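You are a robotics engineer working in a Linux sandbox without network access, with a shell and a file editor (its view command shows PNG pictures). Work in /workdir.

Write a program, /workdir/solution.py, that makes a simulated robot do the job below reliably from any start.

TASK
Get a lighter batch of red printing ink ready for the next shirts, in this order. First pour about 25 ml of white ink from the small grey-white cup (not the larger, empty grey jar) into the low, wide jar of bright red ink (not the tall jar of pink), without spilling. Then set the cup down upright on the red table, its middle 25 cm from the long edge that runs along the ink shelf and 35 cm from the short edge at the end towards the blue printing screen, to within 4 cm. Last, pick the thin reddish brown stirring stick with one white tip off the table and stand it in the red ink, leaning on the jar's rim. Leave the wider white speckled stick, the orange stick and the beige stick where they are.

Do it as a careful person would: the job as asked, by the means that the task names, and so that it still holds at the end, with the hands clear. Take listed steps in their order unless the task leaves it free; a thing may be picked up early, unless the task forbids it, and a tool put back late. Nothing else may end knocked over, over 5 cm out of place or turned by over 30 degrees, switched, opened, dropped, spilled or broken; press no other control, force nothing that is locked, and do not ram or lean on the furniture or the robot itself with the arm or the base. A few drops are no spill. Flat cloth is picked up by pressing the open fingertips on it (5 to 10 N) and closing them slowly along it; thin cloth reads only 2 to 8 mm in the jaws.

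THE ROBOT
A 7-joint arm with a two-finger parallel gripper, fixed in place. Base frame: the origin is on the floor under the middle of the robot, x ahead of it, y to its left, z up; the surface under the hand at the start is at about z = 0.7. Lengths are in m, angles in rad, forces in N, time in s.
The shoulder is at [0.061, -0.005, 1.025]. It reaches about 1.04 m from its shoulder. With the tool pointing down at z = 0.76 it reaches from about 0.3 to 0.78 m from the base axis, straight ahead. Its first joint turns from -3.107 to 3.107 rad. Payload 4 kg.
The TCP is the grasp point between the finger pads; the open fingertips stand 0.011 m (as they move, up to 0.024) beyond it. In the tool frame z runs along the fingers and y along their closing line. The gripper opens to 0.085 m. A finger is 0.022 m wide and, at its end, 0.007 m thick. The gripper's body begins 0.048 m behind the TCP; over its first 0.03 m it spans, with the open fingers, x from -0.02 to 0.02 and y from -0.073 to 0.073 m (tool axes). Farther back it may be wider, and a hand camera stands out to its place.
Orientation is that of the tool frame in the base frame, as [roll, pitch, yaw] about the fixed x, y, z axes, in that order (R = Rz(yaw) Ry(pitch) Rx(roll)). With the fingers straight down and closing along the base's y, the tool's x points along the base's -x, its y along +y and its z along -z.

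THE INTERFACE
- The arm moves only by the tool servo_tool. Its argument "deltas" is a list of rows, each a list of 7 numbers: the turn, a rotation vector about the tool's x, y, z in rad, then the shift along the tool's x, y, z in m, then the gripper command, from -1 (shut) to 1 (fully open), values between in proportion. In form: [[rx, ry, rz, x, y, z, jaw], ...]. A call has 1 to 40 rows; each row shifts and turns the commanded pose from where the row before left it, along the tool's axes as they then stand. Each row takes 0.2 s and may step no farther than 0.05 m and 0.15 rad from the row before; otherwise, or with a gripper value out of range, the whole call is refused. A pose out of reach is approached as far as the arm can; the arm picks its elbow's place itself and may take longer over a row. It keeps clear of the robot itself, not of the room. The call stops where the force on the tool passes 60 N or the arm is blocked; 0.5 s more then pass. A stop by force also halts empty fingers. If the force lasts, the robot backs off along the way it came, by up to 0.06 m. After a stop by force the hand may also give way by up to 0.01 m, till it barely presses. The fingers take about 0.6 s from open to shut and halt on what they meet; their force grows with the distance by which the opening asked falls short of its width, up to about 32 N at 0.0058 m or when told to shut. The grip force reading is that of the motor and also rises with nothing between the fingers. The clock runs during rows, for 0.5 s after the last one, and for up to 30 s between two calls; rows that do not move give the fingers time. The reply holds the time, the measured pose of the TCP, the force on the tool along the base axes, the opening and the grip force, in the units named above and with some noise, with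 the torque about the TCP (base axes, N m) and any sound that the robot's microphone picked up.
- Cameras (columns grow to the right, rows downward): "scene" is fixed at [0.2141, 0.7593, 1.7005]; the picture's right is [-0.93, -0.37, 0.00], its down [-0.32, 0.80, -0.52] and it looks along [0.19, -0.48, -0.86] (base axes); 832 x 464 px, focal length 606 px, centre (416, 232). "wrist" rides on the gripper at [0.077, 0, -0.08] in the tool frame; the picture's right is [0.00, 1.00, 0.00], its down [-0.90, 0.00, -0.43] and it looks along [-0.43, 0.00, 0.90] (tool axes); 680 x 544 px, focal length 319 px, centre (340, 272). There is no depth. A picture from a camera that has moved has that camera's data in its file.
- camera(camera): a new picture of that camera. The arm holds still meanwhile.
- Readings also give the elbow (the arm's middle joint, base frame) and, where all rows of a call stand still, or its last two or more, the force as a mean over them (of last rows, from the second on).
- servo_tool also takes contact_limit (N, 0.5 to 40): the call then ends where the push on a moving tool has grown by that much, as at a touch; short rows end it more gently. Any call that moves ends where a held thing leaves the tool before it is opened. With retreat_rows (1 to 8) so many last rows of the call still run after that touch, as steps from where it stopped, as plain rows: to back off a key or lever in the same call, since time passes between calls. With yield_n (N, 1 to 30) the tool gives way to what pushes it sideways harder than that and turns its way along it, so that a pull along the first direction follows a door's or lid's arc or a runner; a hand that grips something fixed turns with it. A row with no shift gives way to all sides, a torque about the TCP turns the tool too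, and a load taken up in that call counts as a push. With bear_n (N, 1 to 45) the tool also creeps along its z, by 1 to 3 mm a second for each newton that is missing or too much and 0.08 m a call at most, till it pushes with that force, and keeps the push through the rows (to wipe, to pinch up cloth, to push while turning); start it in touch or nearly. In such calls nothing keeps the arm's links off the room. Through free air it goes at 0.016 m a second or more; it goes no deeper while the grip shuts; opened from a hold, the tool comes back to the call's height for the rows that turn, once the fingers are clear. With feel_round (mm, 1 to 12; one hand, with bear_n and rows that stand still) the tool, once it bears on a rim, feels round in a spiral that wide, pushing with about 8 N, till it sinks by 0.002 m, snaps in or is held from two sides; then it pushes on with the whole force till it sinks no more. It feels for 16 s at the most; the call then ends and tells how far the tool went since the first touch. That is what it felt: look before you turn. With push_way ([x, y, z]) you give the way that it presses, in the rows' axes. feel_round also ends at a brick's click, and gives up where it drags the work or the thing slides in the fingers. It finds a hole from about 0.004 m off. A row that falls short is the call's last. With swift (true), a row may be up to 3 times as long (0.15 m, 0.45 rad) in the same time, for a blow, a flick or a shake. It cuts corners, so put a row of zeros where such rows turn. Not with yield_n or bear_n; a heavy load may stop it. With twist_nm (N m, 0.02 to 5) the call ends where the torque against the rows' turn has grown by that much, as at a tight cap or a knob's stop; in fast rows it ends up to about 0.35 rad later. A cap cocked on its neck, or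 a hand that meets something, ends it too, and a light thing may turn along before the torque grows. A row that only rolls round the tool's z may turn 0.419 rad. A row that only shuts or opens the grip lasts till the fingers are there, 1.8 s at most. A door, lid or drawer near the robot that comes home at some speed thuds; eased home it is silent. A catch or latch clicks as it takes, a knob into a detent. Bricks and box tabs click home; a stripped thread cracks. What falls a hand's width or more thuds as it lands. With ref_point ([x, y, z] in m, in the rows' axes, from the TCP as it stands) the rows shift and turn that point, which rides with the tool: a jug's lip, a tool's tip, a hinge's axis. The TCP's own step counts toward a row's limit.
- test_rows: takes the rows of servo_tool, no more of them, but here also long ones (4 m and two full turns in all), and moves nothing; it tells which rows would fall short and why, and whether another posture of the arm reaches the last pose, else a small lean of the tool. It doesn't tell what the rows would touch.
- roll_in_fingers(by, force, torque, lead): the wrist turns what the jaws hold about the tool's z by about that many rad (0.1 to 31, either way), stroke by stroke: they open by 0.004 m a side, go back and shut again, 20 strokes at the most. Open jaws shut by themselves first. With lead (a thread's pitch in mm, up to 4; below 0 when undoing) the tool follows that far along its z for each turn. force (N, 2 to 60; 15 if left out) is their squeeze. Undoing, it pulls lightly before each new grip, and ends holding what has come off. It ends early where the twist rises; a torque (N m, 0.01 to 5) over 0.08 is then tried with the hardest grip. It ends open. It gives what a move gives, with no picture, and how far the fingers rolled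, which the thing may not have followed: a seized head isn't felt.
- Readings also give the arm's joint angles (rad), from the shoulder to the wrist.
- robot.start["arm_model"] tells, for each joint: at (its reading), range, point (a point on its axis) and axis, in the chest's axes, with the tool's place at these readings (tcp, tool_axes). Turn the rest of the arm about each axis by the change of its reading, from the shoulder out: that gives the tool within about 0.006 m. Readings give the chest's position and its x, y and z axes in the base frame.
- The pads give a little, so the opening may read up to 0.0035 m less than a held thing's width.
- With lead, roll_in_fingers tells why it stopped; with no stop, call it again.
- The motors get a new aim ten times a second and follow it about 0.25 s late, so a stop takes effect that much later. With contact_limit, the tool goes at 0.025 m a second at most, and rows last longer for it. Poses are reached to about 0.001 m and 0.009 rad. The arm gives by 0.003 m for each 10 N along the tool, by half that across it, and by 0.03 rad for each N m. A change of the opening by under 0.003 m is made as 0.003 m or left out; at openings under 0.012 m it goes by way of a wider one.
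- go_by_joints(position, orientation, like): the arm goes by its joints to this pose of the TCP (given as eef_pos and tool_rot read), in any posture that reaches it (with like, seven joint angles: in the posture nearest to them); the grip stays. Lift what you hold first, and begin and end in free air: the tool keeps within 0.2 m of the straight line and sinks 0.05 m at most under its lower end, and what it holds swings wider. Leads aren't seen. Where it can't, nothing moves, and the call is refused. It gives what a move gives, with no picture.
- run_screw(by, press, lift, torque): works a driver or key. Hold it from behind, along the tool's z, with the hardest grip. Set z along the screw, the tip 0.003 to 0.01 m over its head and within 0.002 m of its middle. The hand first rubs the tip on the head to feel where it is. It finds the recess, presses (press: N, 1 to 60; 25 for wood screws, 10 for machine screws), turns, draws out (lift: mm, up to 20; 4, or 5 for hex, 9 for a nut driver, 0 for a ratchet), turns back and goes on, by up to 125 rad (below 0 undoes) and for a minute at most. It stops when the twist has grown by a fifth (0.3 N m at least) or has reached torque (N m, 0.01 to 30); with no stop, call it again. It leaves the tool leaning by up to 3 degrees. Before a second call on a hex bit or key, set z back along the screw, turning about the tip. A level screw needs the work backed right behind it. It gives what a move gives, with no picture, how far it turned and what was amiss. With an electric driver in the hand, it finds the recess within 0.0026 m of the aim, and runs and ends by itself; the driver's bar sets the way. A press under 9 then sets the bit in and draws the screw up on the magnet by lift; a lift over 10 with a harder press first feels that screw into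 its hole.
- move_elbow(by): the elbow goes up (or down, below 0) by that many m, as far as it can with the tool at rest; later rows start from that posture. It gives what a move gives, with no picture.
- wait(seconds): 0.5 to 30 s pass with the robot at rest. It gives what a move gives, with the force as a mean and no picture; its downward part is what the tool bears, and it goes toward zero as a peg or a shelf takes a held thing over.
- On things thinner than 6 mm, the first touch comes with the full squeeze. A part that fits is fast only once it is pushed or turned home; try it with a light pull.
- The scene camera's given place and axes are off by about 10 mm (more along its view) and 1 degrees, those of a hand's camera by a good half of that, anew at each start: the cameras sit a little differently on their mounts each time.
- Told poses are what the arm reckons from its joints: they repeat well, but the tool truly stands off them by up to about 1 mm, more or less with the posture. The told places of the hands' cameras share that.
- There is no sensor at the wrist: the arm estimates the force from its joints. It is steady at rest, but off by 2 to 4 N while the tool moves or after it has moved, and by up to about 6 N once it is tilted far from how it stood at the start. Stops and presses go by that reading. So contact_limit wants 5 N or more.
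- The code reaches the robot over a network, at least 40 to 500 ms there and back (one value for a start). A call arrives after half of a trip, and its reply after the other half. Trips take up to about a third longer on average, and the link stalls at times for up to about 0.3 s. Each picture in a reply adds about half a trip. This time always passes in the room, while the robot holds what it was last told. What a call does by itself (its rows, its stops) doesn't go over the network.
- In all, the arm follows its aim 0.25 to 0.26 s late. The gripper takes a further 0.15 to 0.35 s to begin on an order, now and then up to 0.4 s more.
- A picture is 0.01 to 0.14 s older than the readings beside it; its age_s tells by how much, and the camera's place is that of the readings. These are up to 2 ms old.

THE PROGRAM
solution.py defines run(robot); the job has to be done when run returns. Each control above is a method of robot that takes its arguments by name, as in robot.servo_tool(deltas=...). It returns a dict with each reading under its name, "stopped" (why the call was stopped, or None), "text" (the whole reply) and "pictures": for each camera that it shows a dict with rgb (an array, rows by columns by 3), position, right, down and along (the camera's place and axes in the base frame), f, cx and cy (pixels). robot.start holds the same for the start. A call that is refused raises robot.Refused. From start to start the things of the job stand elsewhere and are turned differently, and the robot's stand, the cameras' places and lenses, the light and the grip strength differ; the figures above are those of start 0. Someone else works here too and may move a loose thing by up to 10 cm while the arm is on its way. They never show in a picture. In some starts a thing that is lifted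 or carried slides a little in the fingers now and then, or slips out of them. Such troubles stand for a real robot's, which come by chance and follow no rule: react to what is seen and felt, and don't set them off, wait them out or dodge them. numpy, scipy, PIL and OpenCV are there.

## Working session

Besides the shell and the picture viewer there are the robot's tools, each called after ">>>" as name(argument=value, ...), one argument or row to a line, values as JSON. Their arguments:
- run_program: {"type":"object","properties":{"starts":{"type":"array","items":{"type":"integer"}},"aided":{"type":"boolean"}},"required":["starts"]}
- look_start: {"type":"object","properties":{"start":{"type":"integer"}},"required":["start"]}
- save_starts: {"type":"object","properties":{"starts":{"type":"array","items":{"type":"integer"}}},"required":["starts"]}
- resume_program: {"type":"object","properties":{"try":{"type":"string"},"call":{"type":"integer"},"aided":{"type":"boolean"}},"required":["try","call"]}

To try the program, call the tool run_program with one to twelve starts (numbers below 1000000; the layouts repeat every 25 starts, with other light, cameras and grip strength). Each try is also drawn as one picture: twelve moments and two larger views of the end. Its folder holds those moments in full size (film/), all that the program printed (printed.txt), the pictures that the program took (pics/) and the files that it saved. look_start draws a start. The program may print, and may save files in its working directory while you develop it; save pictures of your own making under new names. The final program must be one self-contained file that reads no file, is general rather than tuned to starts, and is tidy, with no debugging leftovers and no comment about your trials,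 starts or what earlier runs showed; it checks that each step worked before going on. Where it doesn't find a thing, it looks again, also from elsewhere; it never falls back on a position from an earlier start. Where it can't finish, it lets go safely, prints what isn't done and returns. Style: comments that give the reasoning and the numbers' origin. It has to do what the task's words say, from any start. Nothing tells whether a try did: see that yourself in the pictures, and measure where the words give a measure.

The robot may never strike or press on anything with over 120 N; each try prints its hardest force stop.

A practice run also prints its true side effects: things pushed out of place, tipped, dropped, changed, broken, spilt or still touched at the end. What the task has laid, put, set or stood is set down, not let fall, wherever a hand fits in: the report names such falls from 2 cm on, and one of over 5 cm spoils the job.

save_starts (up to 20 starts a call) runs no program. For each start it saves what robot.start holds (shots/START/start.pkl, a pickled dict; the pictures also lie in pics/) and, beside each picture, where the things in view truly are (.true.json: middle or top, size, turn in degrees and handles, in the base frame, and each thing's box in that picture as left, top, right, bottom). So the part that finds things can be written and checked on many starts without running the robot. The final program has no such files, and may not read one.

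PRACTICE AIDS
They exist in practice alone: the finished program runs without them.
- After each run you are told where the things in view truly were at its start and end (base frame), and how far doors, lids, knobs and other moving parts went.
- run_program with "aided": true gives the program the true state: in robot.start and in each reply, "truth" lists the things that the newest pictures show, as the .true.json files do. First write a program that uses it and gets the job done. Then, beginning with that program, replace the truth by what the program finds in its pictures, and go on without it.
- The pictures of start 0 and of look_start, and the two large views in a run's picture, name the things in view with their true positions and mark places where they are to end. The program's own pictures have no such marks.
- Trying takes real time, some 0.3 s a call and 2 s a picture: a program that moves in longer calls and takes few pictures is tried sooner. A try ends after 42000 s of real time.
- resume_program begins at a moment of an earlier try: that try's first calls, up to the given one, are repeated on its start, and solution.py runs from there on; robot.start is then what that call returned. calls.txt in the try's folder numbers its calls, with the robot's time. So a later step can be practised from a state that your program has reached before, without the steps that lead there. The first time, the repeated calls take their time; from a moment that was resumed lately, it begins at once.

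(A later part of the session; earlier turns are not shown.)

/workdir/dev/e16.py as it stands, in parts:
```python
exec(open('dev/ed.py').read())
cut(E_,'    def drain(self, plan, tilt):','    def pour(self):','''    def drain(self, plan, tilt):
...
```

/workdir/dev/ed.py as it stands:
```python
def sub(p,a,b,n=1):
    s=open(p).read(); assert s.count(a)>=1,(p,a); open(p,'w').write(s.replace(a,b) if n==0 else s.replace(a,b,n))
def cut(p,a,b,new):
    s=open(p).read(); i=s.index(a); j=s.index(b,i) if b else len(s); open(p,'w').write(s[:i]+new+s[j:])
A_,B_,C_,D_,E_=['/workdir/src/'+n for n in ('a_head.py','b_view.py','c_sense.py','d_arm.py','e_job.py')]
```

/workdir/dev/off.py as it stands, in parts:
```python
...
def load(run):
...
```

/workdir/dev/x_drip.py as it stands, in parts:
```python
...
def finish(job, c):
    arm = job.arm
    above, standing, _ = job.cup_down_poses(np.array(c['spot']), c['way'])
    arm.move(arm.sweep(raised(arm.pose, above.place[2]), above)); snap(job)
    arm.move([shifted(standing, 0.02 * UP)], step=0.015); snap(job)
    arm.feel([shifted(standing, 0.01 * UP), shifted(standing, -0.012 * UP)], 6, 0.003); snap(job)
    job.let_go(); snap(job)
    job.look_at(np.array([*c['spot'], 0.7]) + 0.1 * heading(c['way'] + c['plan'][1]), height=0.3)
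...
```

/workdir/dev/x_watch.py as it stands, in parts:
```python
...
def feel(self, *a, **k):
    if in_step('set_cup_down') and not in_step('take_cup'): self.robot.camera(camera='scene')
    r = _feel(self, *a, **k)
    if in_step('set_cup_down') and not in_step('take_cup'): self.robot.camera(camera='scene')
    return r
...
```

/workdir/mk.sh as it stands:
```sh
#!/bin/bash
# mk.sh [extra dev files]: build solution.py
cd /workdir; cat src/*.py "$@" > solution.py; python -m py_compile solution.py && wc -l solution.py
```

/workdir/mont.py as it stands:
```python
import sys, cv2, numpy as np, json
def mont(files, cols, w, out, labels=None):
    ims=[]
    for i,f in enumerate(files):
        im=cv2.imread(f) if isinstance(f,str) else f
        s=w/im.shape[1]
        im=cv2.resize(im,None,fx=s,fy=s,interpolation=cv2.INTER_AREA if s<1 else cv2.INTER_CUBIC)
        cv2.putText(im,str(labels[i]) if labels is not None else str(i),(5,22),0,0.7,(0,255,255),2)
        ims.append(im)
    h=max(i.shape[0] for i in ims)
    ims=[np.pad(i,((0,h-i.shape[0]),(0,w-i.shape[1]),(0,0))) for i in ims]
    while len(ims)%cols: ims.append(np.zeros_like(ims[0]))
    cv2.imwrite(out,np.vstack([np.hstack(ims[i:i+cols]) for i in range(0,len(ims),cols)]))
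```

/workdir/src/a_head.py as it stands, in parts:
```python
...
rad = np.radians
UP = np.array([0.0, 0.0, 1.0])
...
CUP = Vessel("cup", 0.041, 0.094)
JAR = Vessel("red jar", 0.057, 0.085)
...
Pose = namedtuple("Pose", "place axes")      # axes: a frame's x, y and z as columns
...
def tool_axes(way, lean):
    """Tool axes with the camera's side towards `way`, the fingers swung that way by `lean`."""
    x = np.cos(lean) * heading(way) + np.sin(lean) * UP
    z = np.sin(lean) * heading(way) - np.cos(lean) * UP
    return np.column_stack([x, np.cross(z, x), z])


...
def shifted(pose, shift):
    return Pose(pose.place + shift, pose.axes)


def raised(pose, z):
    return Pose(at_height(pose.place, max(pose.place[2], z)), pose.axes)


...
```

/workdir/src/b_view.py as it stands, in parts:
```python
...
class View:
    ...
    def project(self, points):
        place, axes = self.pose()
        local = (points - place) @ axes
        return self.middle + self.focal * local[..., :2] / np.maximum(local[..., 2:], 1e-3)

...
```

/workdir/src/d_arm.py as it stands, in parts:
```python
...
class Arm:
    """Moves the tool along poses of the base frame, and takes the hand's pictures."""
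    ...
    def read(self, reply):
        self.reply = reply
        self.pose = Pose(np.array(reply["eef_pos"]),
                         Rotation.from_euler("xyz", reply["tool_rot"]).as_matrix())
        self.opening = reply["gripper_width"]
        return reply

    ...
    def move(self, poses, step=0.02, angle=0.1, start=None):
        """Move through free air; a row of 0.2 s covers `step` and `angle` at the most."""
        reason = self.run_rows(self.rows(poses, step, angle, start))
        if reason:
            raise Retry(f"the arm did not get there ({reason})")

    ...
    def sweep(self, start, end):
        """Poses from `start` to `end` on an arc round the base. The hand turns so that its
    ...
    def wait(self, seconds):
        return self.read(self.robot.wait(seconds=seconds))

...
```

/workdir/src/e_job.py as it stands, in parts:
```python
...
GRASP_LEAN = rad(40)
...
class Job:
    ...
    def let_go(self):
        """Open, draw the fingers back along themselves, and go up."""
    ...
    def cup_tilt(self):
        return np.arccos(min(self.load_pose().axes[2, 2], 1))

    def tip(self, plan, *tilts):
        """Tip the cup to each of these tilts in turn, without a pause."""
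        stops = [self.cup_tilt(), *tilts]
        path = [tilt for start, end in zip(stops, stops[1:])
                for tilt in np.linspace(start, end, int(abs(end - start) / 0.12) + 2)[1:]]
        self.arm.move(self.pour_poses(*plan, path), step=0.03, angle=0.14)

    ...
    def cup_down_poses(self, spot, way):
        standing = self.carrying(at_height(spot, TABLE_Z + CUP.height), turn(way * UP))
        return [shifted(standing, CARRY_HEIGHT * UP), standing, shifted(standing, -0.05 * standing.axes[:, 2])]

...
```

View /workdir/v/m.png

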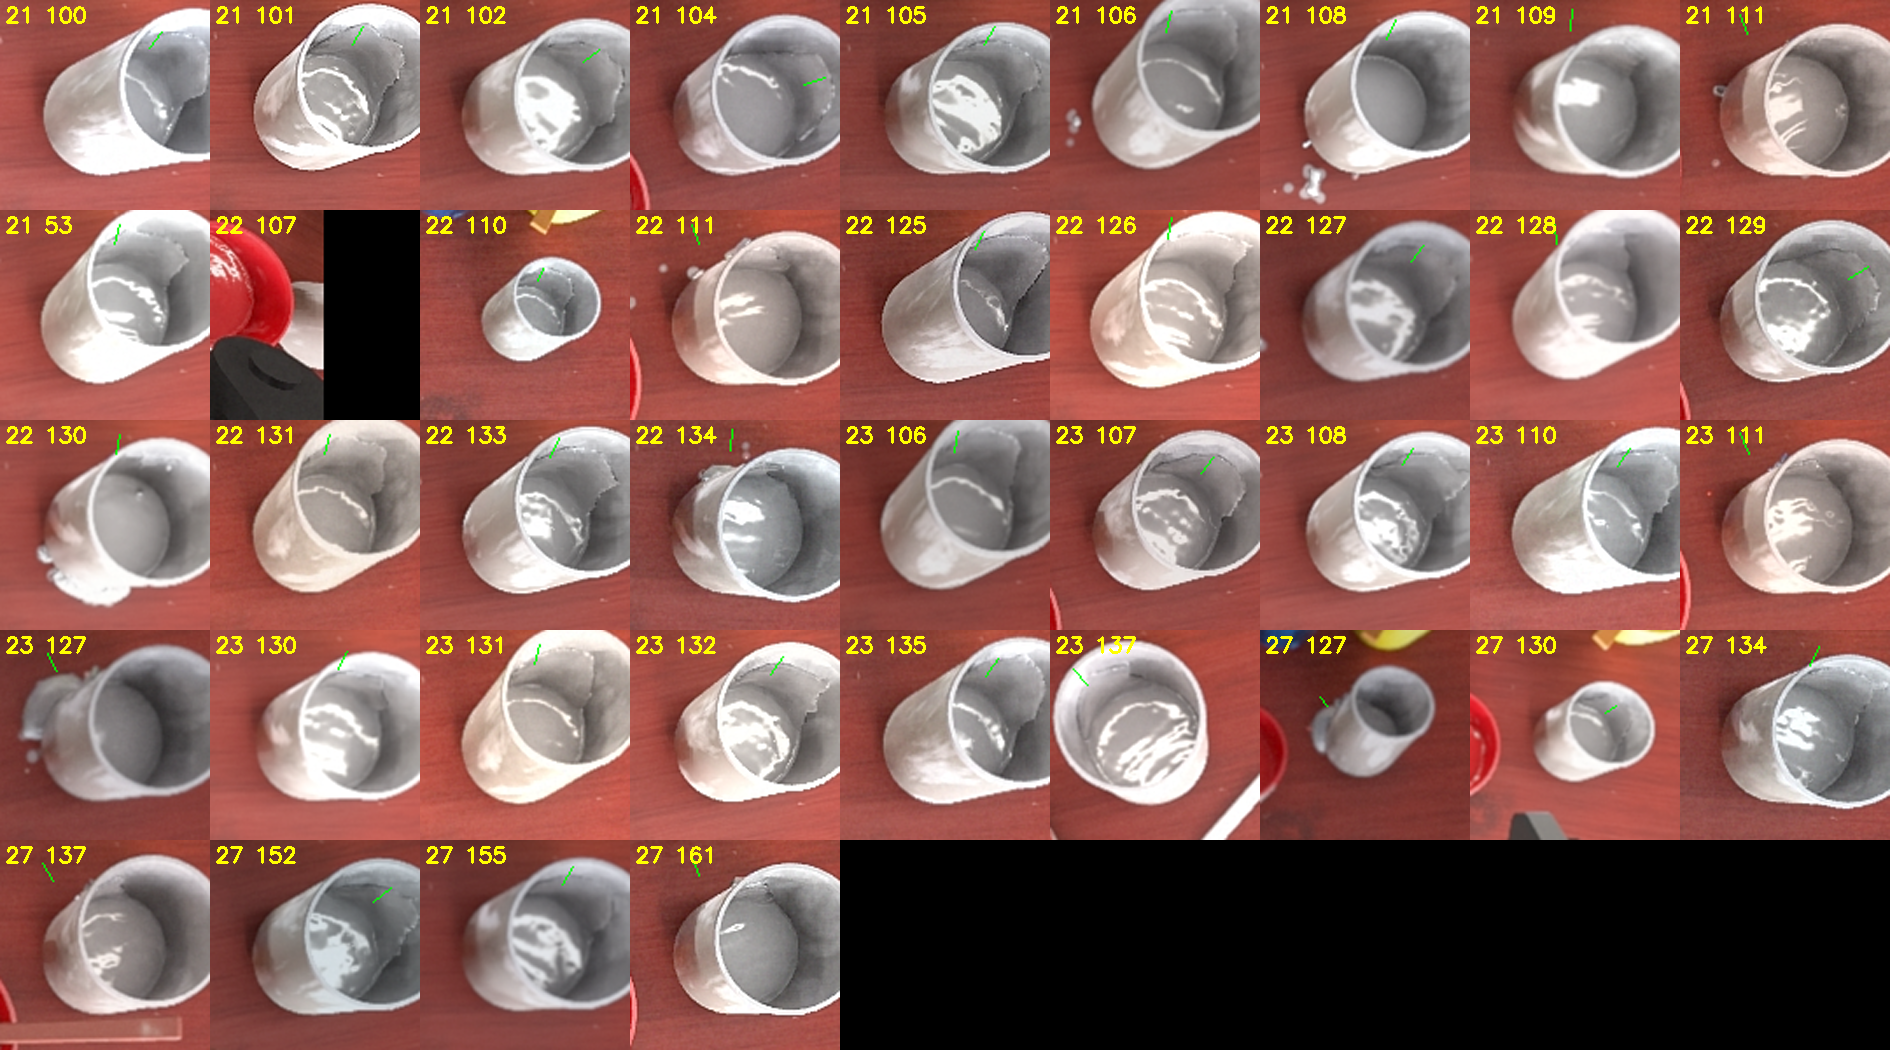

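```bash
cd /workdir && python3 - <<'EOF'
import cv2,numpy as np
a=[cv2.imread(f'runs/034_start201/film/{n}.png') for n in ('07_123s','08_150s')]
print(a[0].shape); cv2.imwrite('v/m.png',np.hstack(a))
EOF
```

```text
(400, 640, 3)
```

View /workdir/v/m.png

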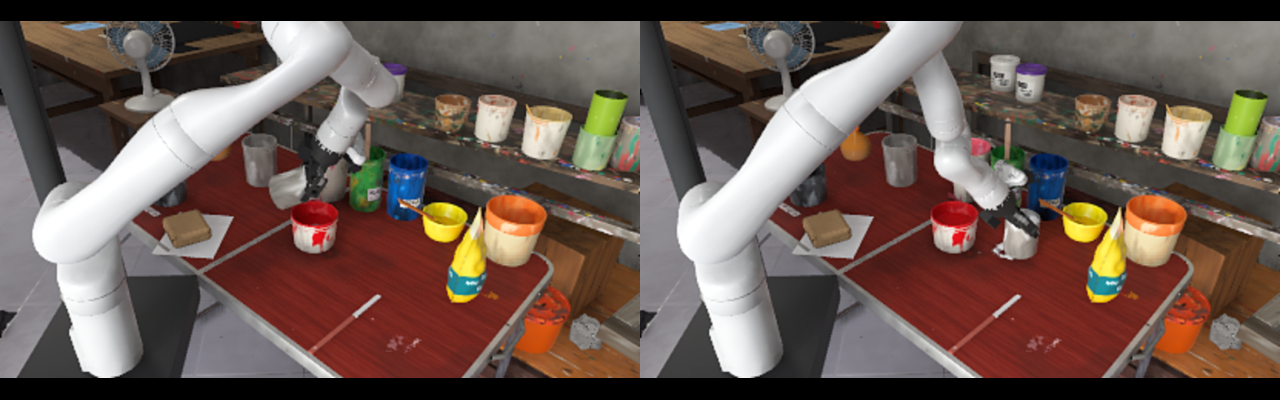

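```bash
cd /workdir && python3 - <<'EOF'
import cv2,numpy as np,glob
from mont import mont
ims=[];lab=[]
for r in sorted(glob.glob('runs/03[12]_*')):
    f=sorted(glob.glob(r+'/film/*.png'))[-1]
    ims.append(cv2.imread(f)[130:330,230:470].copy()); lab.append(r[5:])
mont(ims,5,380,'v/m.png',lab)
EOF
```

```text
(no output)
```

View /workdir/v/m.png

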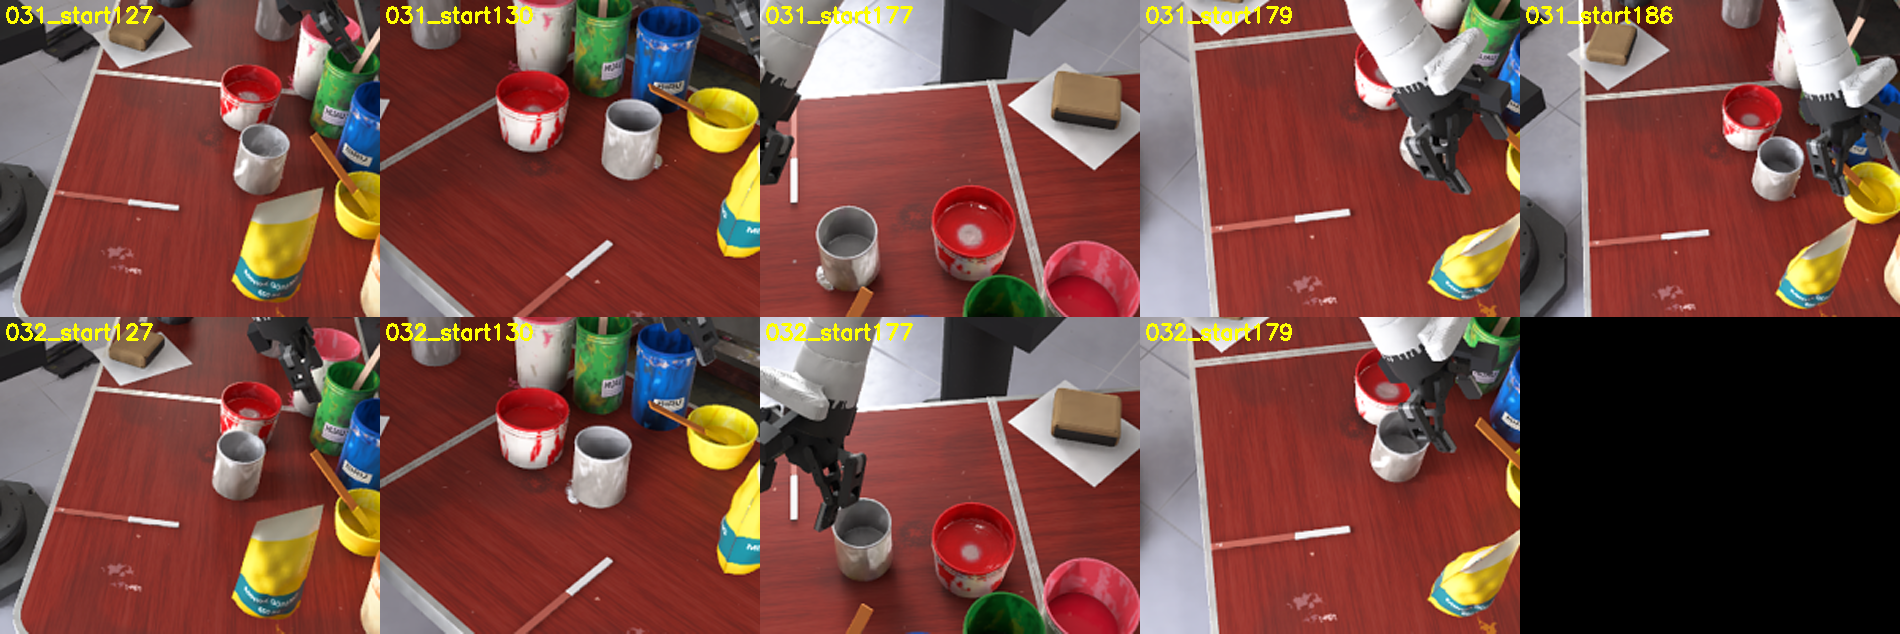

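```bash
cd /workdir && ls dev; grep -l "resume\|arm_model" dev/*.py; sed -n 55,80p runs/034_start201/calls.txt | cut -c1-150; cat dev/x_res*.py 2>/dev/null | head -60
```

```text
axis.py
base.py
c_sense_before_template.txt
cache.py
cuplevel.py
e1.py
e10.py
e11.py
e12.py
e13.py
e14.py
e15.py
e16.py
e2.py
e3.py
e4.py
e5.py
e6.py
e7.py
e8.py
e9.py
ed.py
newfind.py
off.py
old_c_sense.txt
old_e_job.txt
src_before_pour
vis0.py
wrap.py
x_cal.py
x_cycle.py
x_dose.py
x_drip.py
x_flow.py
x_jolt.py
x_scale.py
x_slide.py
x_survey.py
x_tilt.py
x_watch.py
x_weigh.py
y_a.py
55 123.5 s camera
56 127.6 s servo_tool
57 127.8 s camera
58 131.9 s servo_tool
59 132.2 s camera
60 136.3 s servo_tool
61 136.5 s camera
62 139.6 s servo_tool
63 139.9 s test_rows
64 143.3 s servo_tool
65 143.6 s camera
66 146.1 s servo_tool
67 146.3 s camera
68 149.5 s servo_tool
69 150.9 s servo_tool
70 152.1 s wait
71 154.3 s servo_tool
72 156.8 s servo_tool
73 157.8 s servo_tool
74 159.1 s wait
75 166.8 s go_by_joints
76 167.1 s camera
77 169.4 s go_by_joints
78 169.7 s camera
79 170.4 s test_rows
80 171.9 s servo_tool
```

```bash
cd /workdir && cat dev/x_drip.py dev/y_a.py | head -80; sed -n 40,56p runs/034_start201/calls.txt; ls runs/024* runs/025*; tail -30 runs/025*/solution.py | cut -c1-200
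```

```text
import os
CASES = {127: dict(plan=rad([83, 40]), jar=[0.6235, 0.4088, 0.7844], hold=[0.5, 0.1, -22.3], swing=0, spot=[0.76, 0.30], way=rad(22))}
def mini(robot, case):
    c = CASES[case]
    job = Job.__new__(Job); arm = job.arm = Arm.__new__(Arm); job.robot = arm.robot = robot
    arm.jaw = -1; arm.mount = np.zeros(6); arm.read(robot.start); arm.shoulder = np.array([0.061, 0, 1.025]); arm.hand_length = 0.3
    job.rims = {JAR: np.array(c['jar'])}; job.load = CUP; job.views = []
    job.hold = Pose(np.array(c['hold']) / 1e3, turn([0, rad(c['swing']), 0]) @ tool_axes(0, GRASP_LEAN))
    return job, c
def snap(job): job.robot.camera(camera='scene')
def finish(job, c):
    arm = job.arm
    above, standing, _ = job.cup_down_poses(np.array(c['spot']), c['way'])
    arm.move(arm.sweep(raised(arm.pose, above.place[2]), above)); snap(job)
    arm.move([shifted(standing, 0.02 * UP)], step=0.015); snap(job)
    arm.feel([shifted(standing, 0.01 * UP), shifted(standing, -0.012 * UP)], 6, 0.003); snap(job)
    job.let_go(); snap(job)
    job.look_at(np.array([*c['spot'], 0.7]) + 0.1 * heading(c['way'] + c['plan'][1]), height=0.3)
def _run(robot):
    job, c = mini(robot, CASE); plan = c['plan']
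    print('tilt', np.degrees(job.cup_tilt()))
    shed(job, plan)
    job.tip(plan, 0); snap(job)
    finish(job, c)
CASES = [(0, 0), (0, 0.006), (20, 0.006), (5, 0.006), (0, 0.003), (20, -0.006)]
40 97.6 s test_rows
41 101.8 s servo_tool
42 102.0 s camera
43 102.6 s camera
44 105.9 s servo_tool
45 106.1 s camera
46 108.1 s servo_tool
47 108.4 s camera
48 110.0 s servo_tool
49 110.3 s camera
50 112.1 s servo_tool
51 112.3 s camera
52 114.1 s servo_tool
53 118.9 s wait
54 123.3 s servo_tool
55 123.5 s camera
56 127.6 s servo_tool
runs/024_start127:
calls.txt
film
film.png
log.pkl
pics
printed.txt
solution.py
trace.txt

runs/025_start127:
calls.txt
film
film.png
pics
printed.txt
solution.py
def run(robot):
    print([t for t in robot.start.get('truth', []) if 'cup' in t['name']][:1])
    robot.camera(camera='scene')
    robot.wait(seconds=3)
    robot.camera(camera='scene')
    robot.camera(camera='wrist')
```

```bash
cd /workdir && cat > dev/x_rear.py <<'EOF'

def mini(robot):
    job = Job.__new__(Job); arm = job.arm = Arm.__new__(Arm); job.robot = arm.robot = robot
    arm.jaw = -1; arm.mount = np.zeros(6); arm.read(robot.start); arm.shoulder = np.array([0.061, 0, 1.025]); arm.hand_length = 0.3
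    job.rims = {JAR: np.array([0.418, 0.387, 0.785])}; job.load = CUP; job.views = []
    job.hold = Pose(np.array([0, -0.5, -22.0]) / 1e3, tool_axes(0, GRASP_LEAN))
    return job, rad([13, -20])
def snap(job):
    job.robot.camera(camera='scene'); job.robot.camera(camera='wrist')
def _run(robot):
    job, plan = mini(robot); arm = job.arm
    print('tilt', np.degrees(job.cup_tilt()))
    job.rims[JAR] = np.array([0.37, 0.40, 1.08])
    job.tip(plan, job.cup_tilt()); snap(job)
    job.tip(plan, 0); snap(job)
    for _ in range(4):
        job.tip(plan, rad(8), 0, rad(8), 0); snap(job)
    arm.wait(5); snap(job)
EOF
./mk.sh dev/wrap.py dev/x_rear.py
```

```text
1555 solution.py
```

>>> resume_program(
  try="034_start201",
  call=61,
  aided=true,
)

```text
start 201: the program ran to its end; ended at 163 s after 21 calls; force stops 0; side effects: white cup is still touched; picture: runs/035_start201/film.png
truly, at the start (base frame, m): white mixing cup middle [0.342, 0.516, 0.747], turned -41.0 degrees; red ink jar middle [0.418, 0.387, 0.743], turned -141.0 degrees; folding table top [0.403, 0.333, 0.7], turned -45.0 degrees; stirring stick middle [0.475, 0.108, 0.702], turned -45.0 degrees; sponge middle [0.097, 0.429, 0.718]; paper sheet middle [0.115, 0.429, 0.7], its own corners [[0.026, 0.349, 0.7], [0.176, 0.326, 0.7], [0.205, 0.509, 0.7], [0.055, 0.533, 0.7]], 100% lying open
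truly, at the end (base frame, m): white mixing cup middle [0.341, 0.404, 1.143], turned -55.0 degrees; red ink jar middle [0.418, 0.387, 0.743], turned -141.0 degrees; folding table top [0.403, 0.333, 0.7], turned -45.0 degrees; stirring stick middle [0.475, 0.108, 0.702], turned -45.0 degrees
tilt 65.67746772619708
end at 162.1 calls 22 low elbow 1.2728
```

```bash
cd /workdir && cat > t109.py <<'EOF'
exec(open('dev/off.py').read())
from mont import mont
ims=[];lab=[];ws=[]
g=lambda a:(255*(a[...,::-1]/255)**0.8).astype(np.uint8).copy()
for run in sys.argv[1:]:
    V,S,m=load(run)
    for v in S:
        t=[t for t in v.truth or [] if t['name']=='white mixing cup']
        if not t: continue
        x,y=v.project(np.array(t[0]['centre'])).astype(int)
        ims.append(np.pad(g(v.rgb),((199,199),(199,199),(0,0)))[y+199-80:y+199+100,x+199-90:x+199+90].copy()); lab.append(f"{run[1:3]} {v.read['t']}")
        w=[w for w in V if w.read is v.read]
        ws.append(cv2.resize(g(w[0].rgb[200:460,210:470]),(180,180)) if w else ims[-1]*0)
n=min(len(ims),7)
mont([np.vstack(p) for p in zip(ims,ws)],n,270,'v/m.png',lab)
EOF
python3 t109.py 035_start201; cat mont.py
```

```text
import sys, cv2, numpy as np, json
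def mont(files, cols, w, out, labels=None):
    ims=[]
    for i,f in enumerate(files):
        im=cv2.imread(f) if isinstance(f,str) else f
        s=w/im.shape[1]
        im=cv2.resize(im,None,fx=s,fy=s,interpolation=cv2.INTER_AREA if s<1 else cv2.INTER_CUBIC)
        cv2.putText(im,str(labels[i]) if labels is not None else str(i),(5,22),0,0.7,(0,255,255),2)
        ims.append(im)
    h=max(i.shape[0] for i in ims)
    ims=[np.pad(i,((0,h-i.shape[0]),(0,w-i.shape[1]),(0,0))) for i in ims]
    while len(ims)%cols: ims.append(np.zeros_like(ims[0]))
    cv2.imwrite(out,np.vstack([np.hstack(ims[i:i+cols]) for i in range(0,len(ims),cols)]))
```

View /workdir/v/m.png

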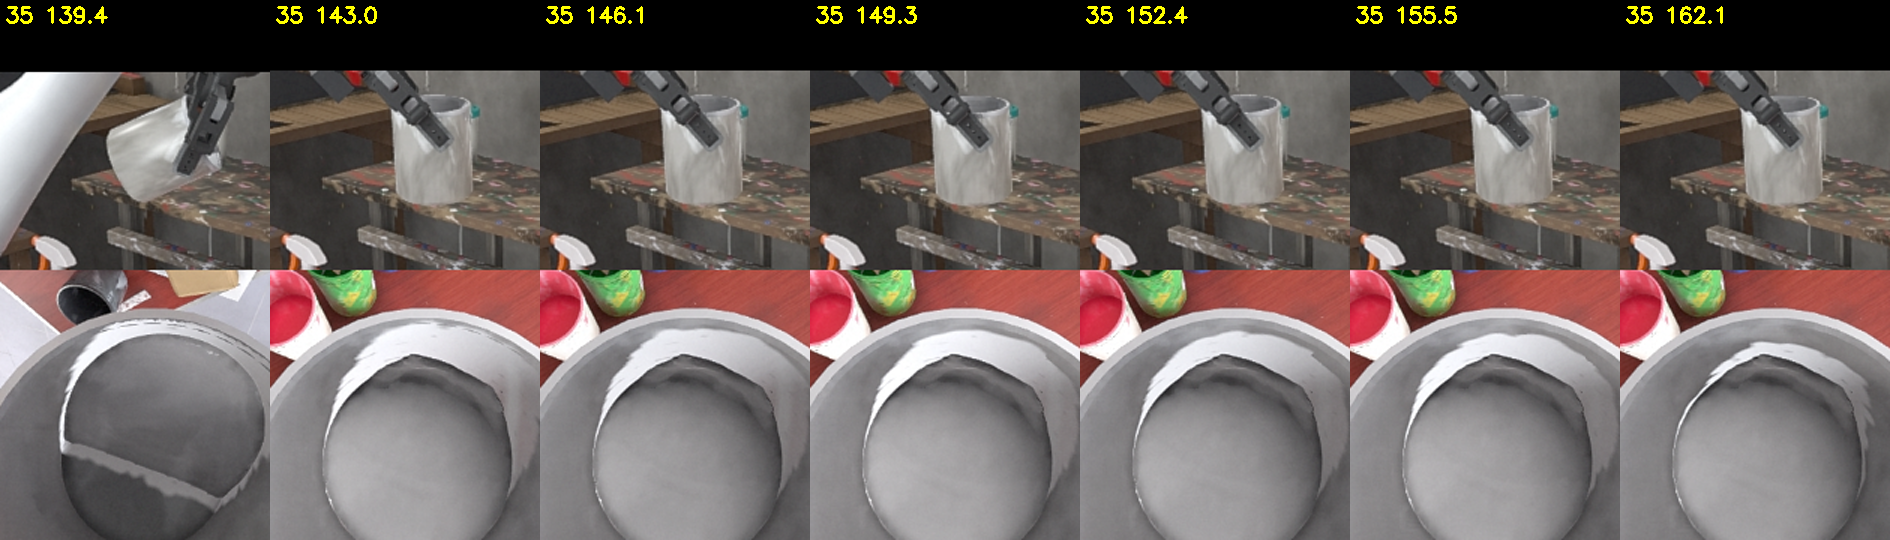

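```bash
cd /workdir && python3 - <<'EOF'
exec(open('dev/ed.py').read())
cut('dev/x_rear.py','def _run(robot):',None,'''def _run(robot):
    job, plan = mini(robot); arm = job.arm
    job.rims[JAR] = np.array([0.37, 0.40, 1.05])
    job.tip(plan, job.cup_tilt())
    job.tip(plan, 0); snap(job)
    for _ in range(5):
        job.tip(plan, rad(16), 0, rad(16), 0); snap(job)
    arm.wait(5); snap(job)
''')
EOF
./mk.sh dev/wrap.py dev/x_rear.py
```

```text
1554 solution.py
```

>>> resume_program(
  try="034_start201",
  call=61,
  aided=true,
)

```text
start 201: the program ran to its end; ended at 169 s after 22 calls; force stops 0; side effects: white cup is still touched; picture: runs/036_start201/film.png
truly, at the start (base frame, m): white mixing cup middle [0.342, 0.516, 0.747], turned -41.0 degrees; red ink jar middle [0.418, 0.387, 0.743], turned -141.0 degrees; folding table top [0.403, 0.333, 0.7], turned -45.0 degrees; stirring stick middle [0.475, 0.108, 0.702], turned -45.0 degrees; sponge middle [0.097, 0.429, 0.718]; paper sheet middle [0.115, 0.429, 0.7], its own corners [[0.026, 0.349, 0.7], [0.176, 0.326, 0.7], [0.205, 0.509, 0.7], [0.055, 0.533, 0.7]], 100% lying open
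truly, at the end (base frame, m): white mixing cup middle [0.34, 0.405, 1.113], turned -55.0 degrees; red ink jar middle [0.418, 0.387, 0.743], turned -141.0 degrees; folding table top [0.403, 0.333, 0.7], turned -45.0 degrees; stirring stick middle [0.475, 0.108, 0.702], turned -45.0 degrees; stirring stick middle [0.566, 0.577, 0.811], turned 179.0 degrees; pink jar middle [0.469, 0.62, 0.778], turned -45.0 degrees
end at 168.3 calls 23 low elbow 1.273
```

```bash
cd /workdir && python3 t109.py 036_start201
```

```text
(no output)
```

View /workdir/v/m.png

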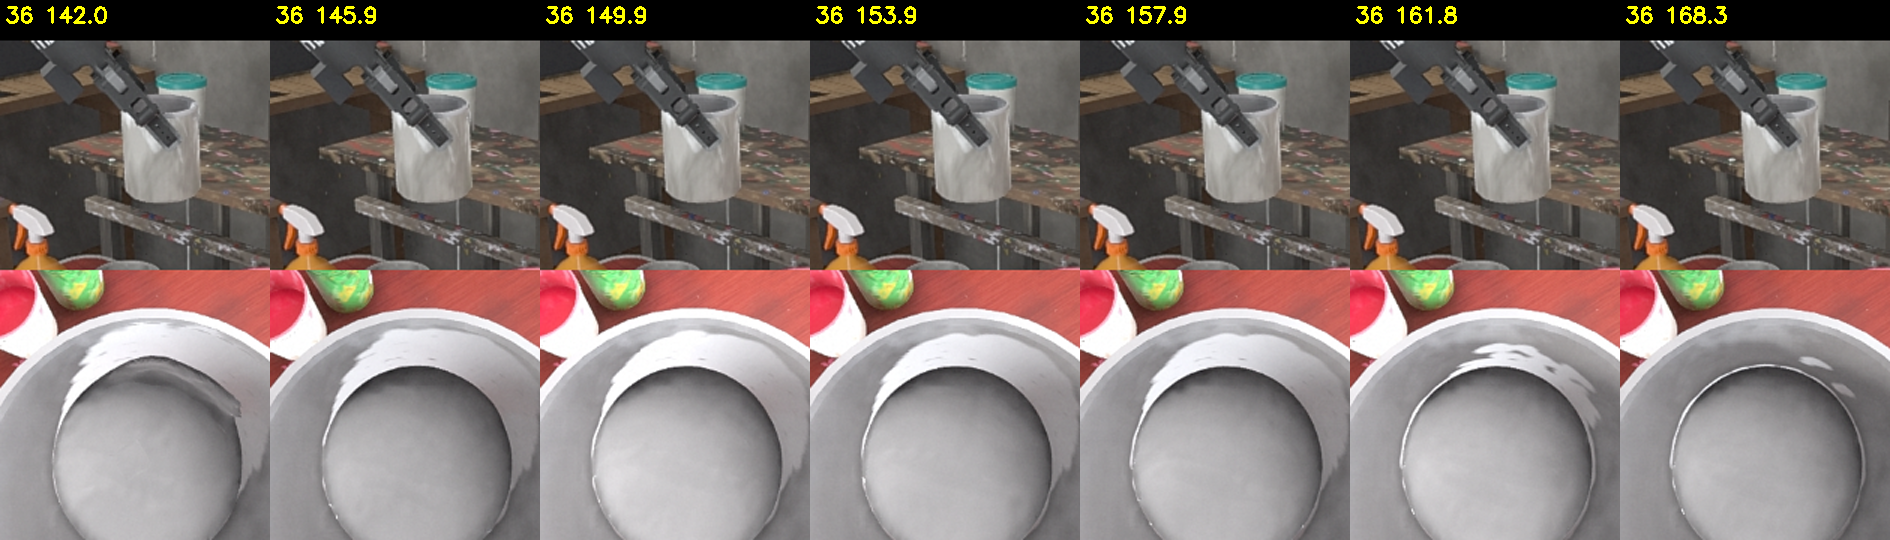

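```bash
cd /workdir && python3 - <<'EOF'
exec(open('dev/ed.py').read())
cut('dev/x_rear.py','def _run(robot):',None,'''def finish(job, rock=0):
    arm = job.arm
    above, standing, _ = job.cup_down_poses(np.array([0.577, 0.35]), rad(31))
    arm.move(arm.sweep(raised(arm.pose, above.place[2]), above)); snap(job)
    arm.move([shifted(standing, 0.02 * UP)], step=0.015); snap(job)
    arm.feel([shifted(standing, 0.01 * UP), shifted(standing, -0.012 * UP)], 6, 0.003); snap(job)
    job.let_go(); snap(job)
def _run(robot):
    job, plan = mini(robot); arm = job.arm
    job.tip(plan, 0)
    finish(job)
''')
EOF
./mk.sh dev/wrap.py dev/x_rear.py
```

```text
1557 solution.py
```

>>> resume_program(
  try="034_start201",
  call=61,
  aided=true,
)

```text
start 201: the program ran to its end; ended at 160 s after 18 calls; force stops 0; side effects: none; picture: runs/037_start201/film.png
truly, at the start (base frame, m): white mixing cup middle [0.342, 0.516, 0.747], turned -41.0 degrees; red ink jar middle [0.418, 0.387, 0.743], turned -141.0 degrees; folding table top [0.403, 0.333, 0.7], turned -45.0 degrees; stirring stick middle [0.475, 0.108, 0.702], turned -45.0 degrees; sponge middle [0.097, 0.429, 0.718]; paper sheet middle [0.115, 0.429, 0.7], its own corners [[0.026, 0.349, 0.7], [0.176, 0.326, 0.7], [0.205, 0.509, 0.7], [0.055, 0.533, 0.7]], 100% lying open
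truly, at the end (base frame, m): white mixing cup middle [0.577, 0.35, 0.747], turned -37.0 degrees; red ink jar middle [0.418, 0.387, 0.743], turned -141.0 degrees; folding table top [0.403, 0.333, 0.7], turned -45.0 degrees; stirring stick middle [0.475, 0.108, 0.702], turned -45.0 degrees; red jar top [0.418, 0.387, 0.704], turned -141.0 degrees; stirring stick middle [0.704, 0.413, 0.757], turned -86.0 degrees; stirring stick middle [0.566, 0.577, 0.811], turned 179.0 degrees; oil pouch middle [0.739, 0.198, 0.802], turned -45.0 degrees; blue jar middle [0.667, 0.519, 0.778], turned -45.0 degrees; green jar middle [0.565, 0.562, 0.78], turned -45.0 degrees; yellow mixing cup middle [0.747, 0.417, 0.729], turned -45.0 degrees; pink jar middle [0.469, 0.62, 0.778], turned -45.0 degrees; orange jar middle [0.88, 0.326, 0.763], turned -45.0 degrees
end at 159.4 calls 19 low elbow 1.214
```

```bash
cd /workdir && sed -i 's/\[y+199-80:y+199+100,x+199-90:x+199+90\].copy()/[y+199-50:y+199+70,x+199-60:x+199+60].repeat(3,0).repeat(3,1)[::2,::2].copy()/' t109.py && python3 t109.py 037_start201
```

```text
(no output)
```

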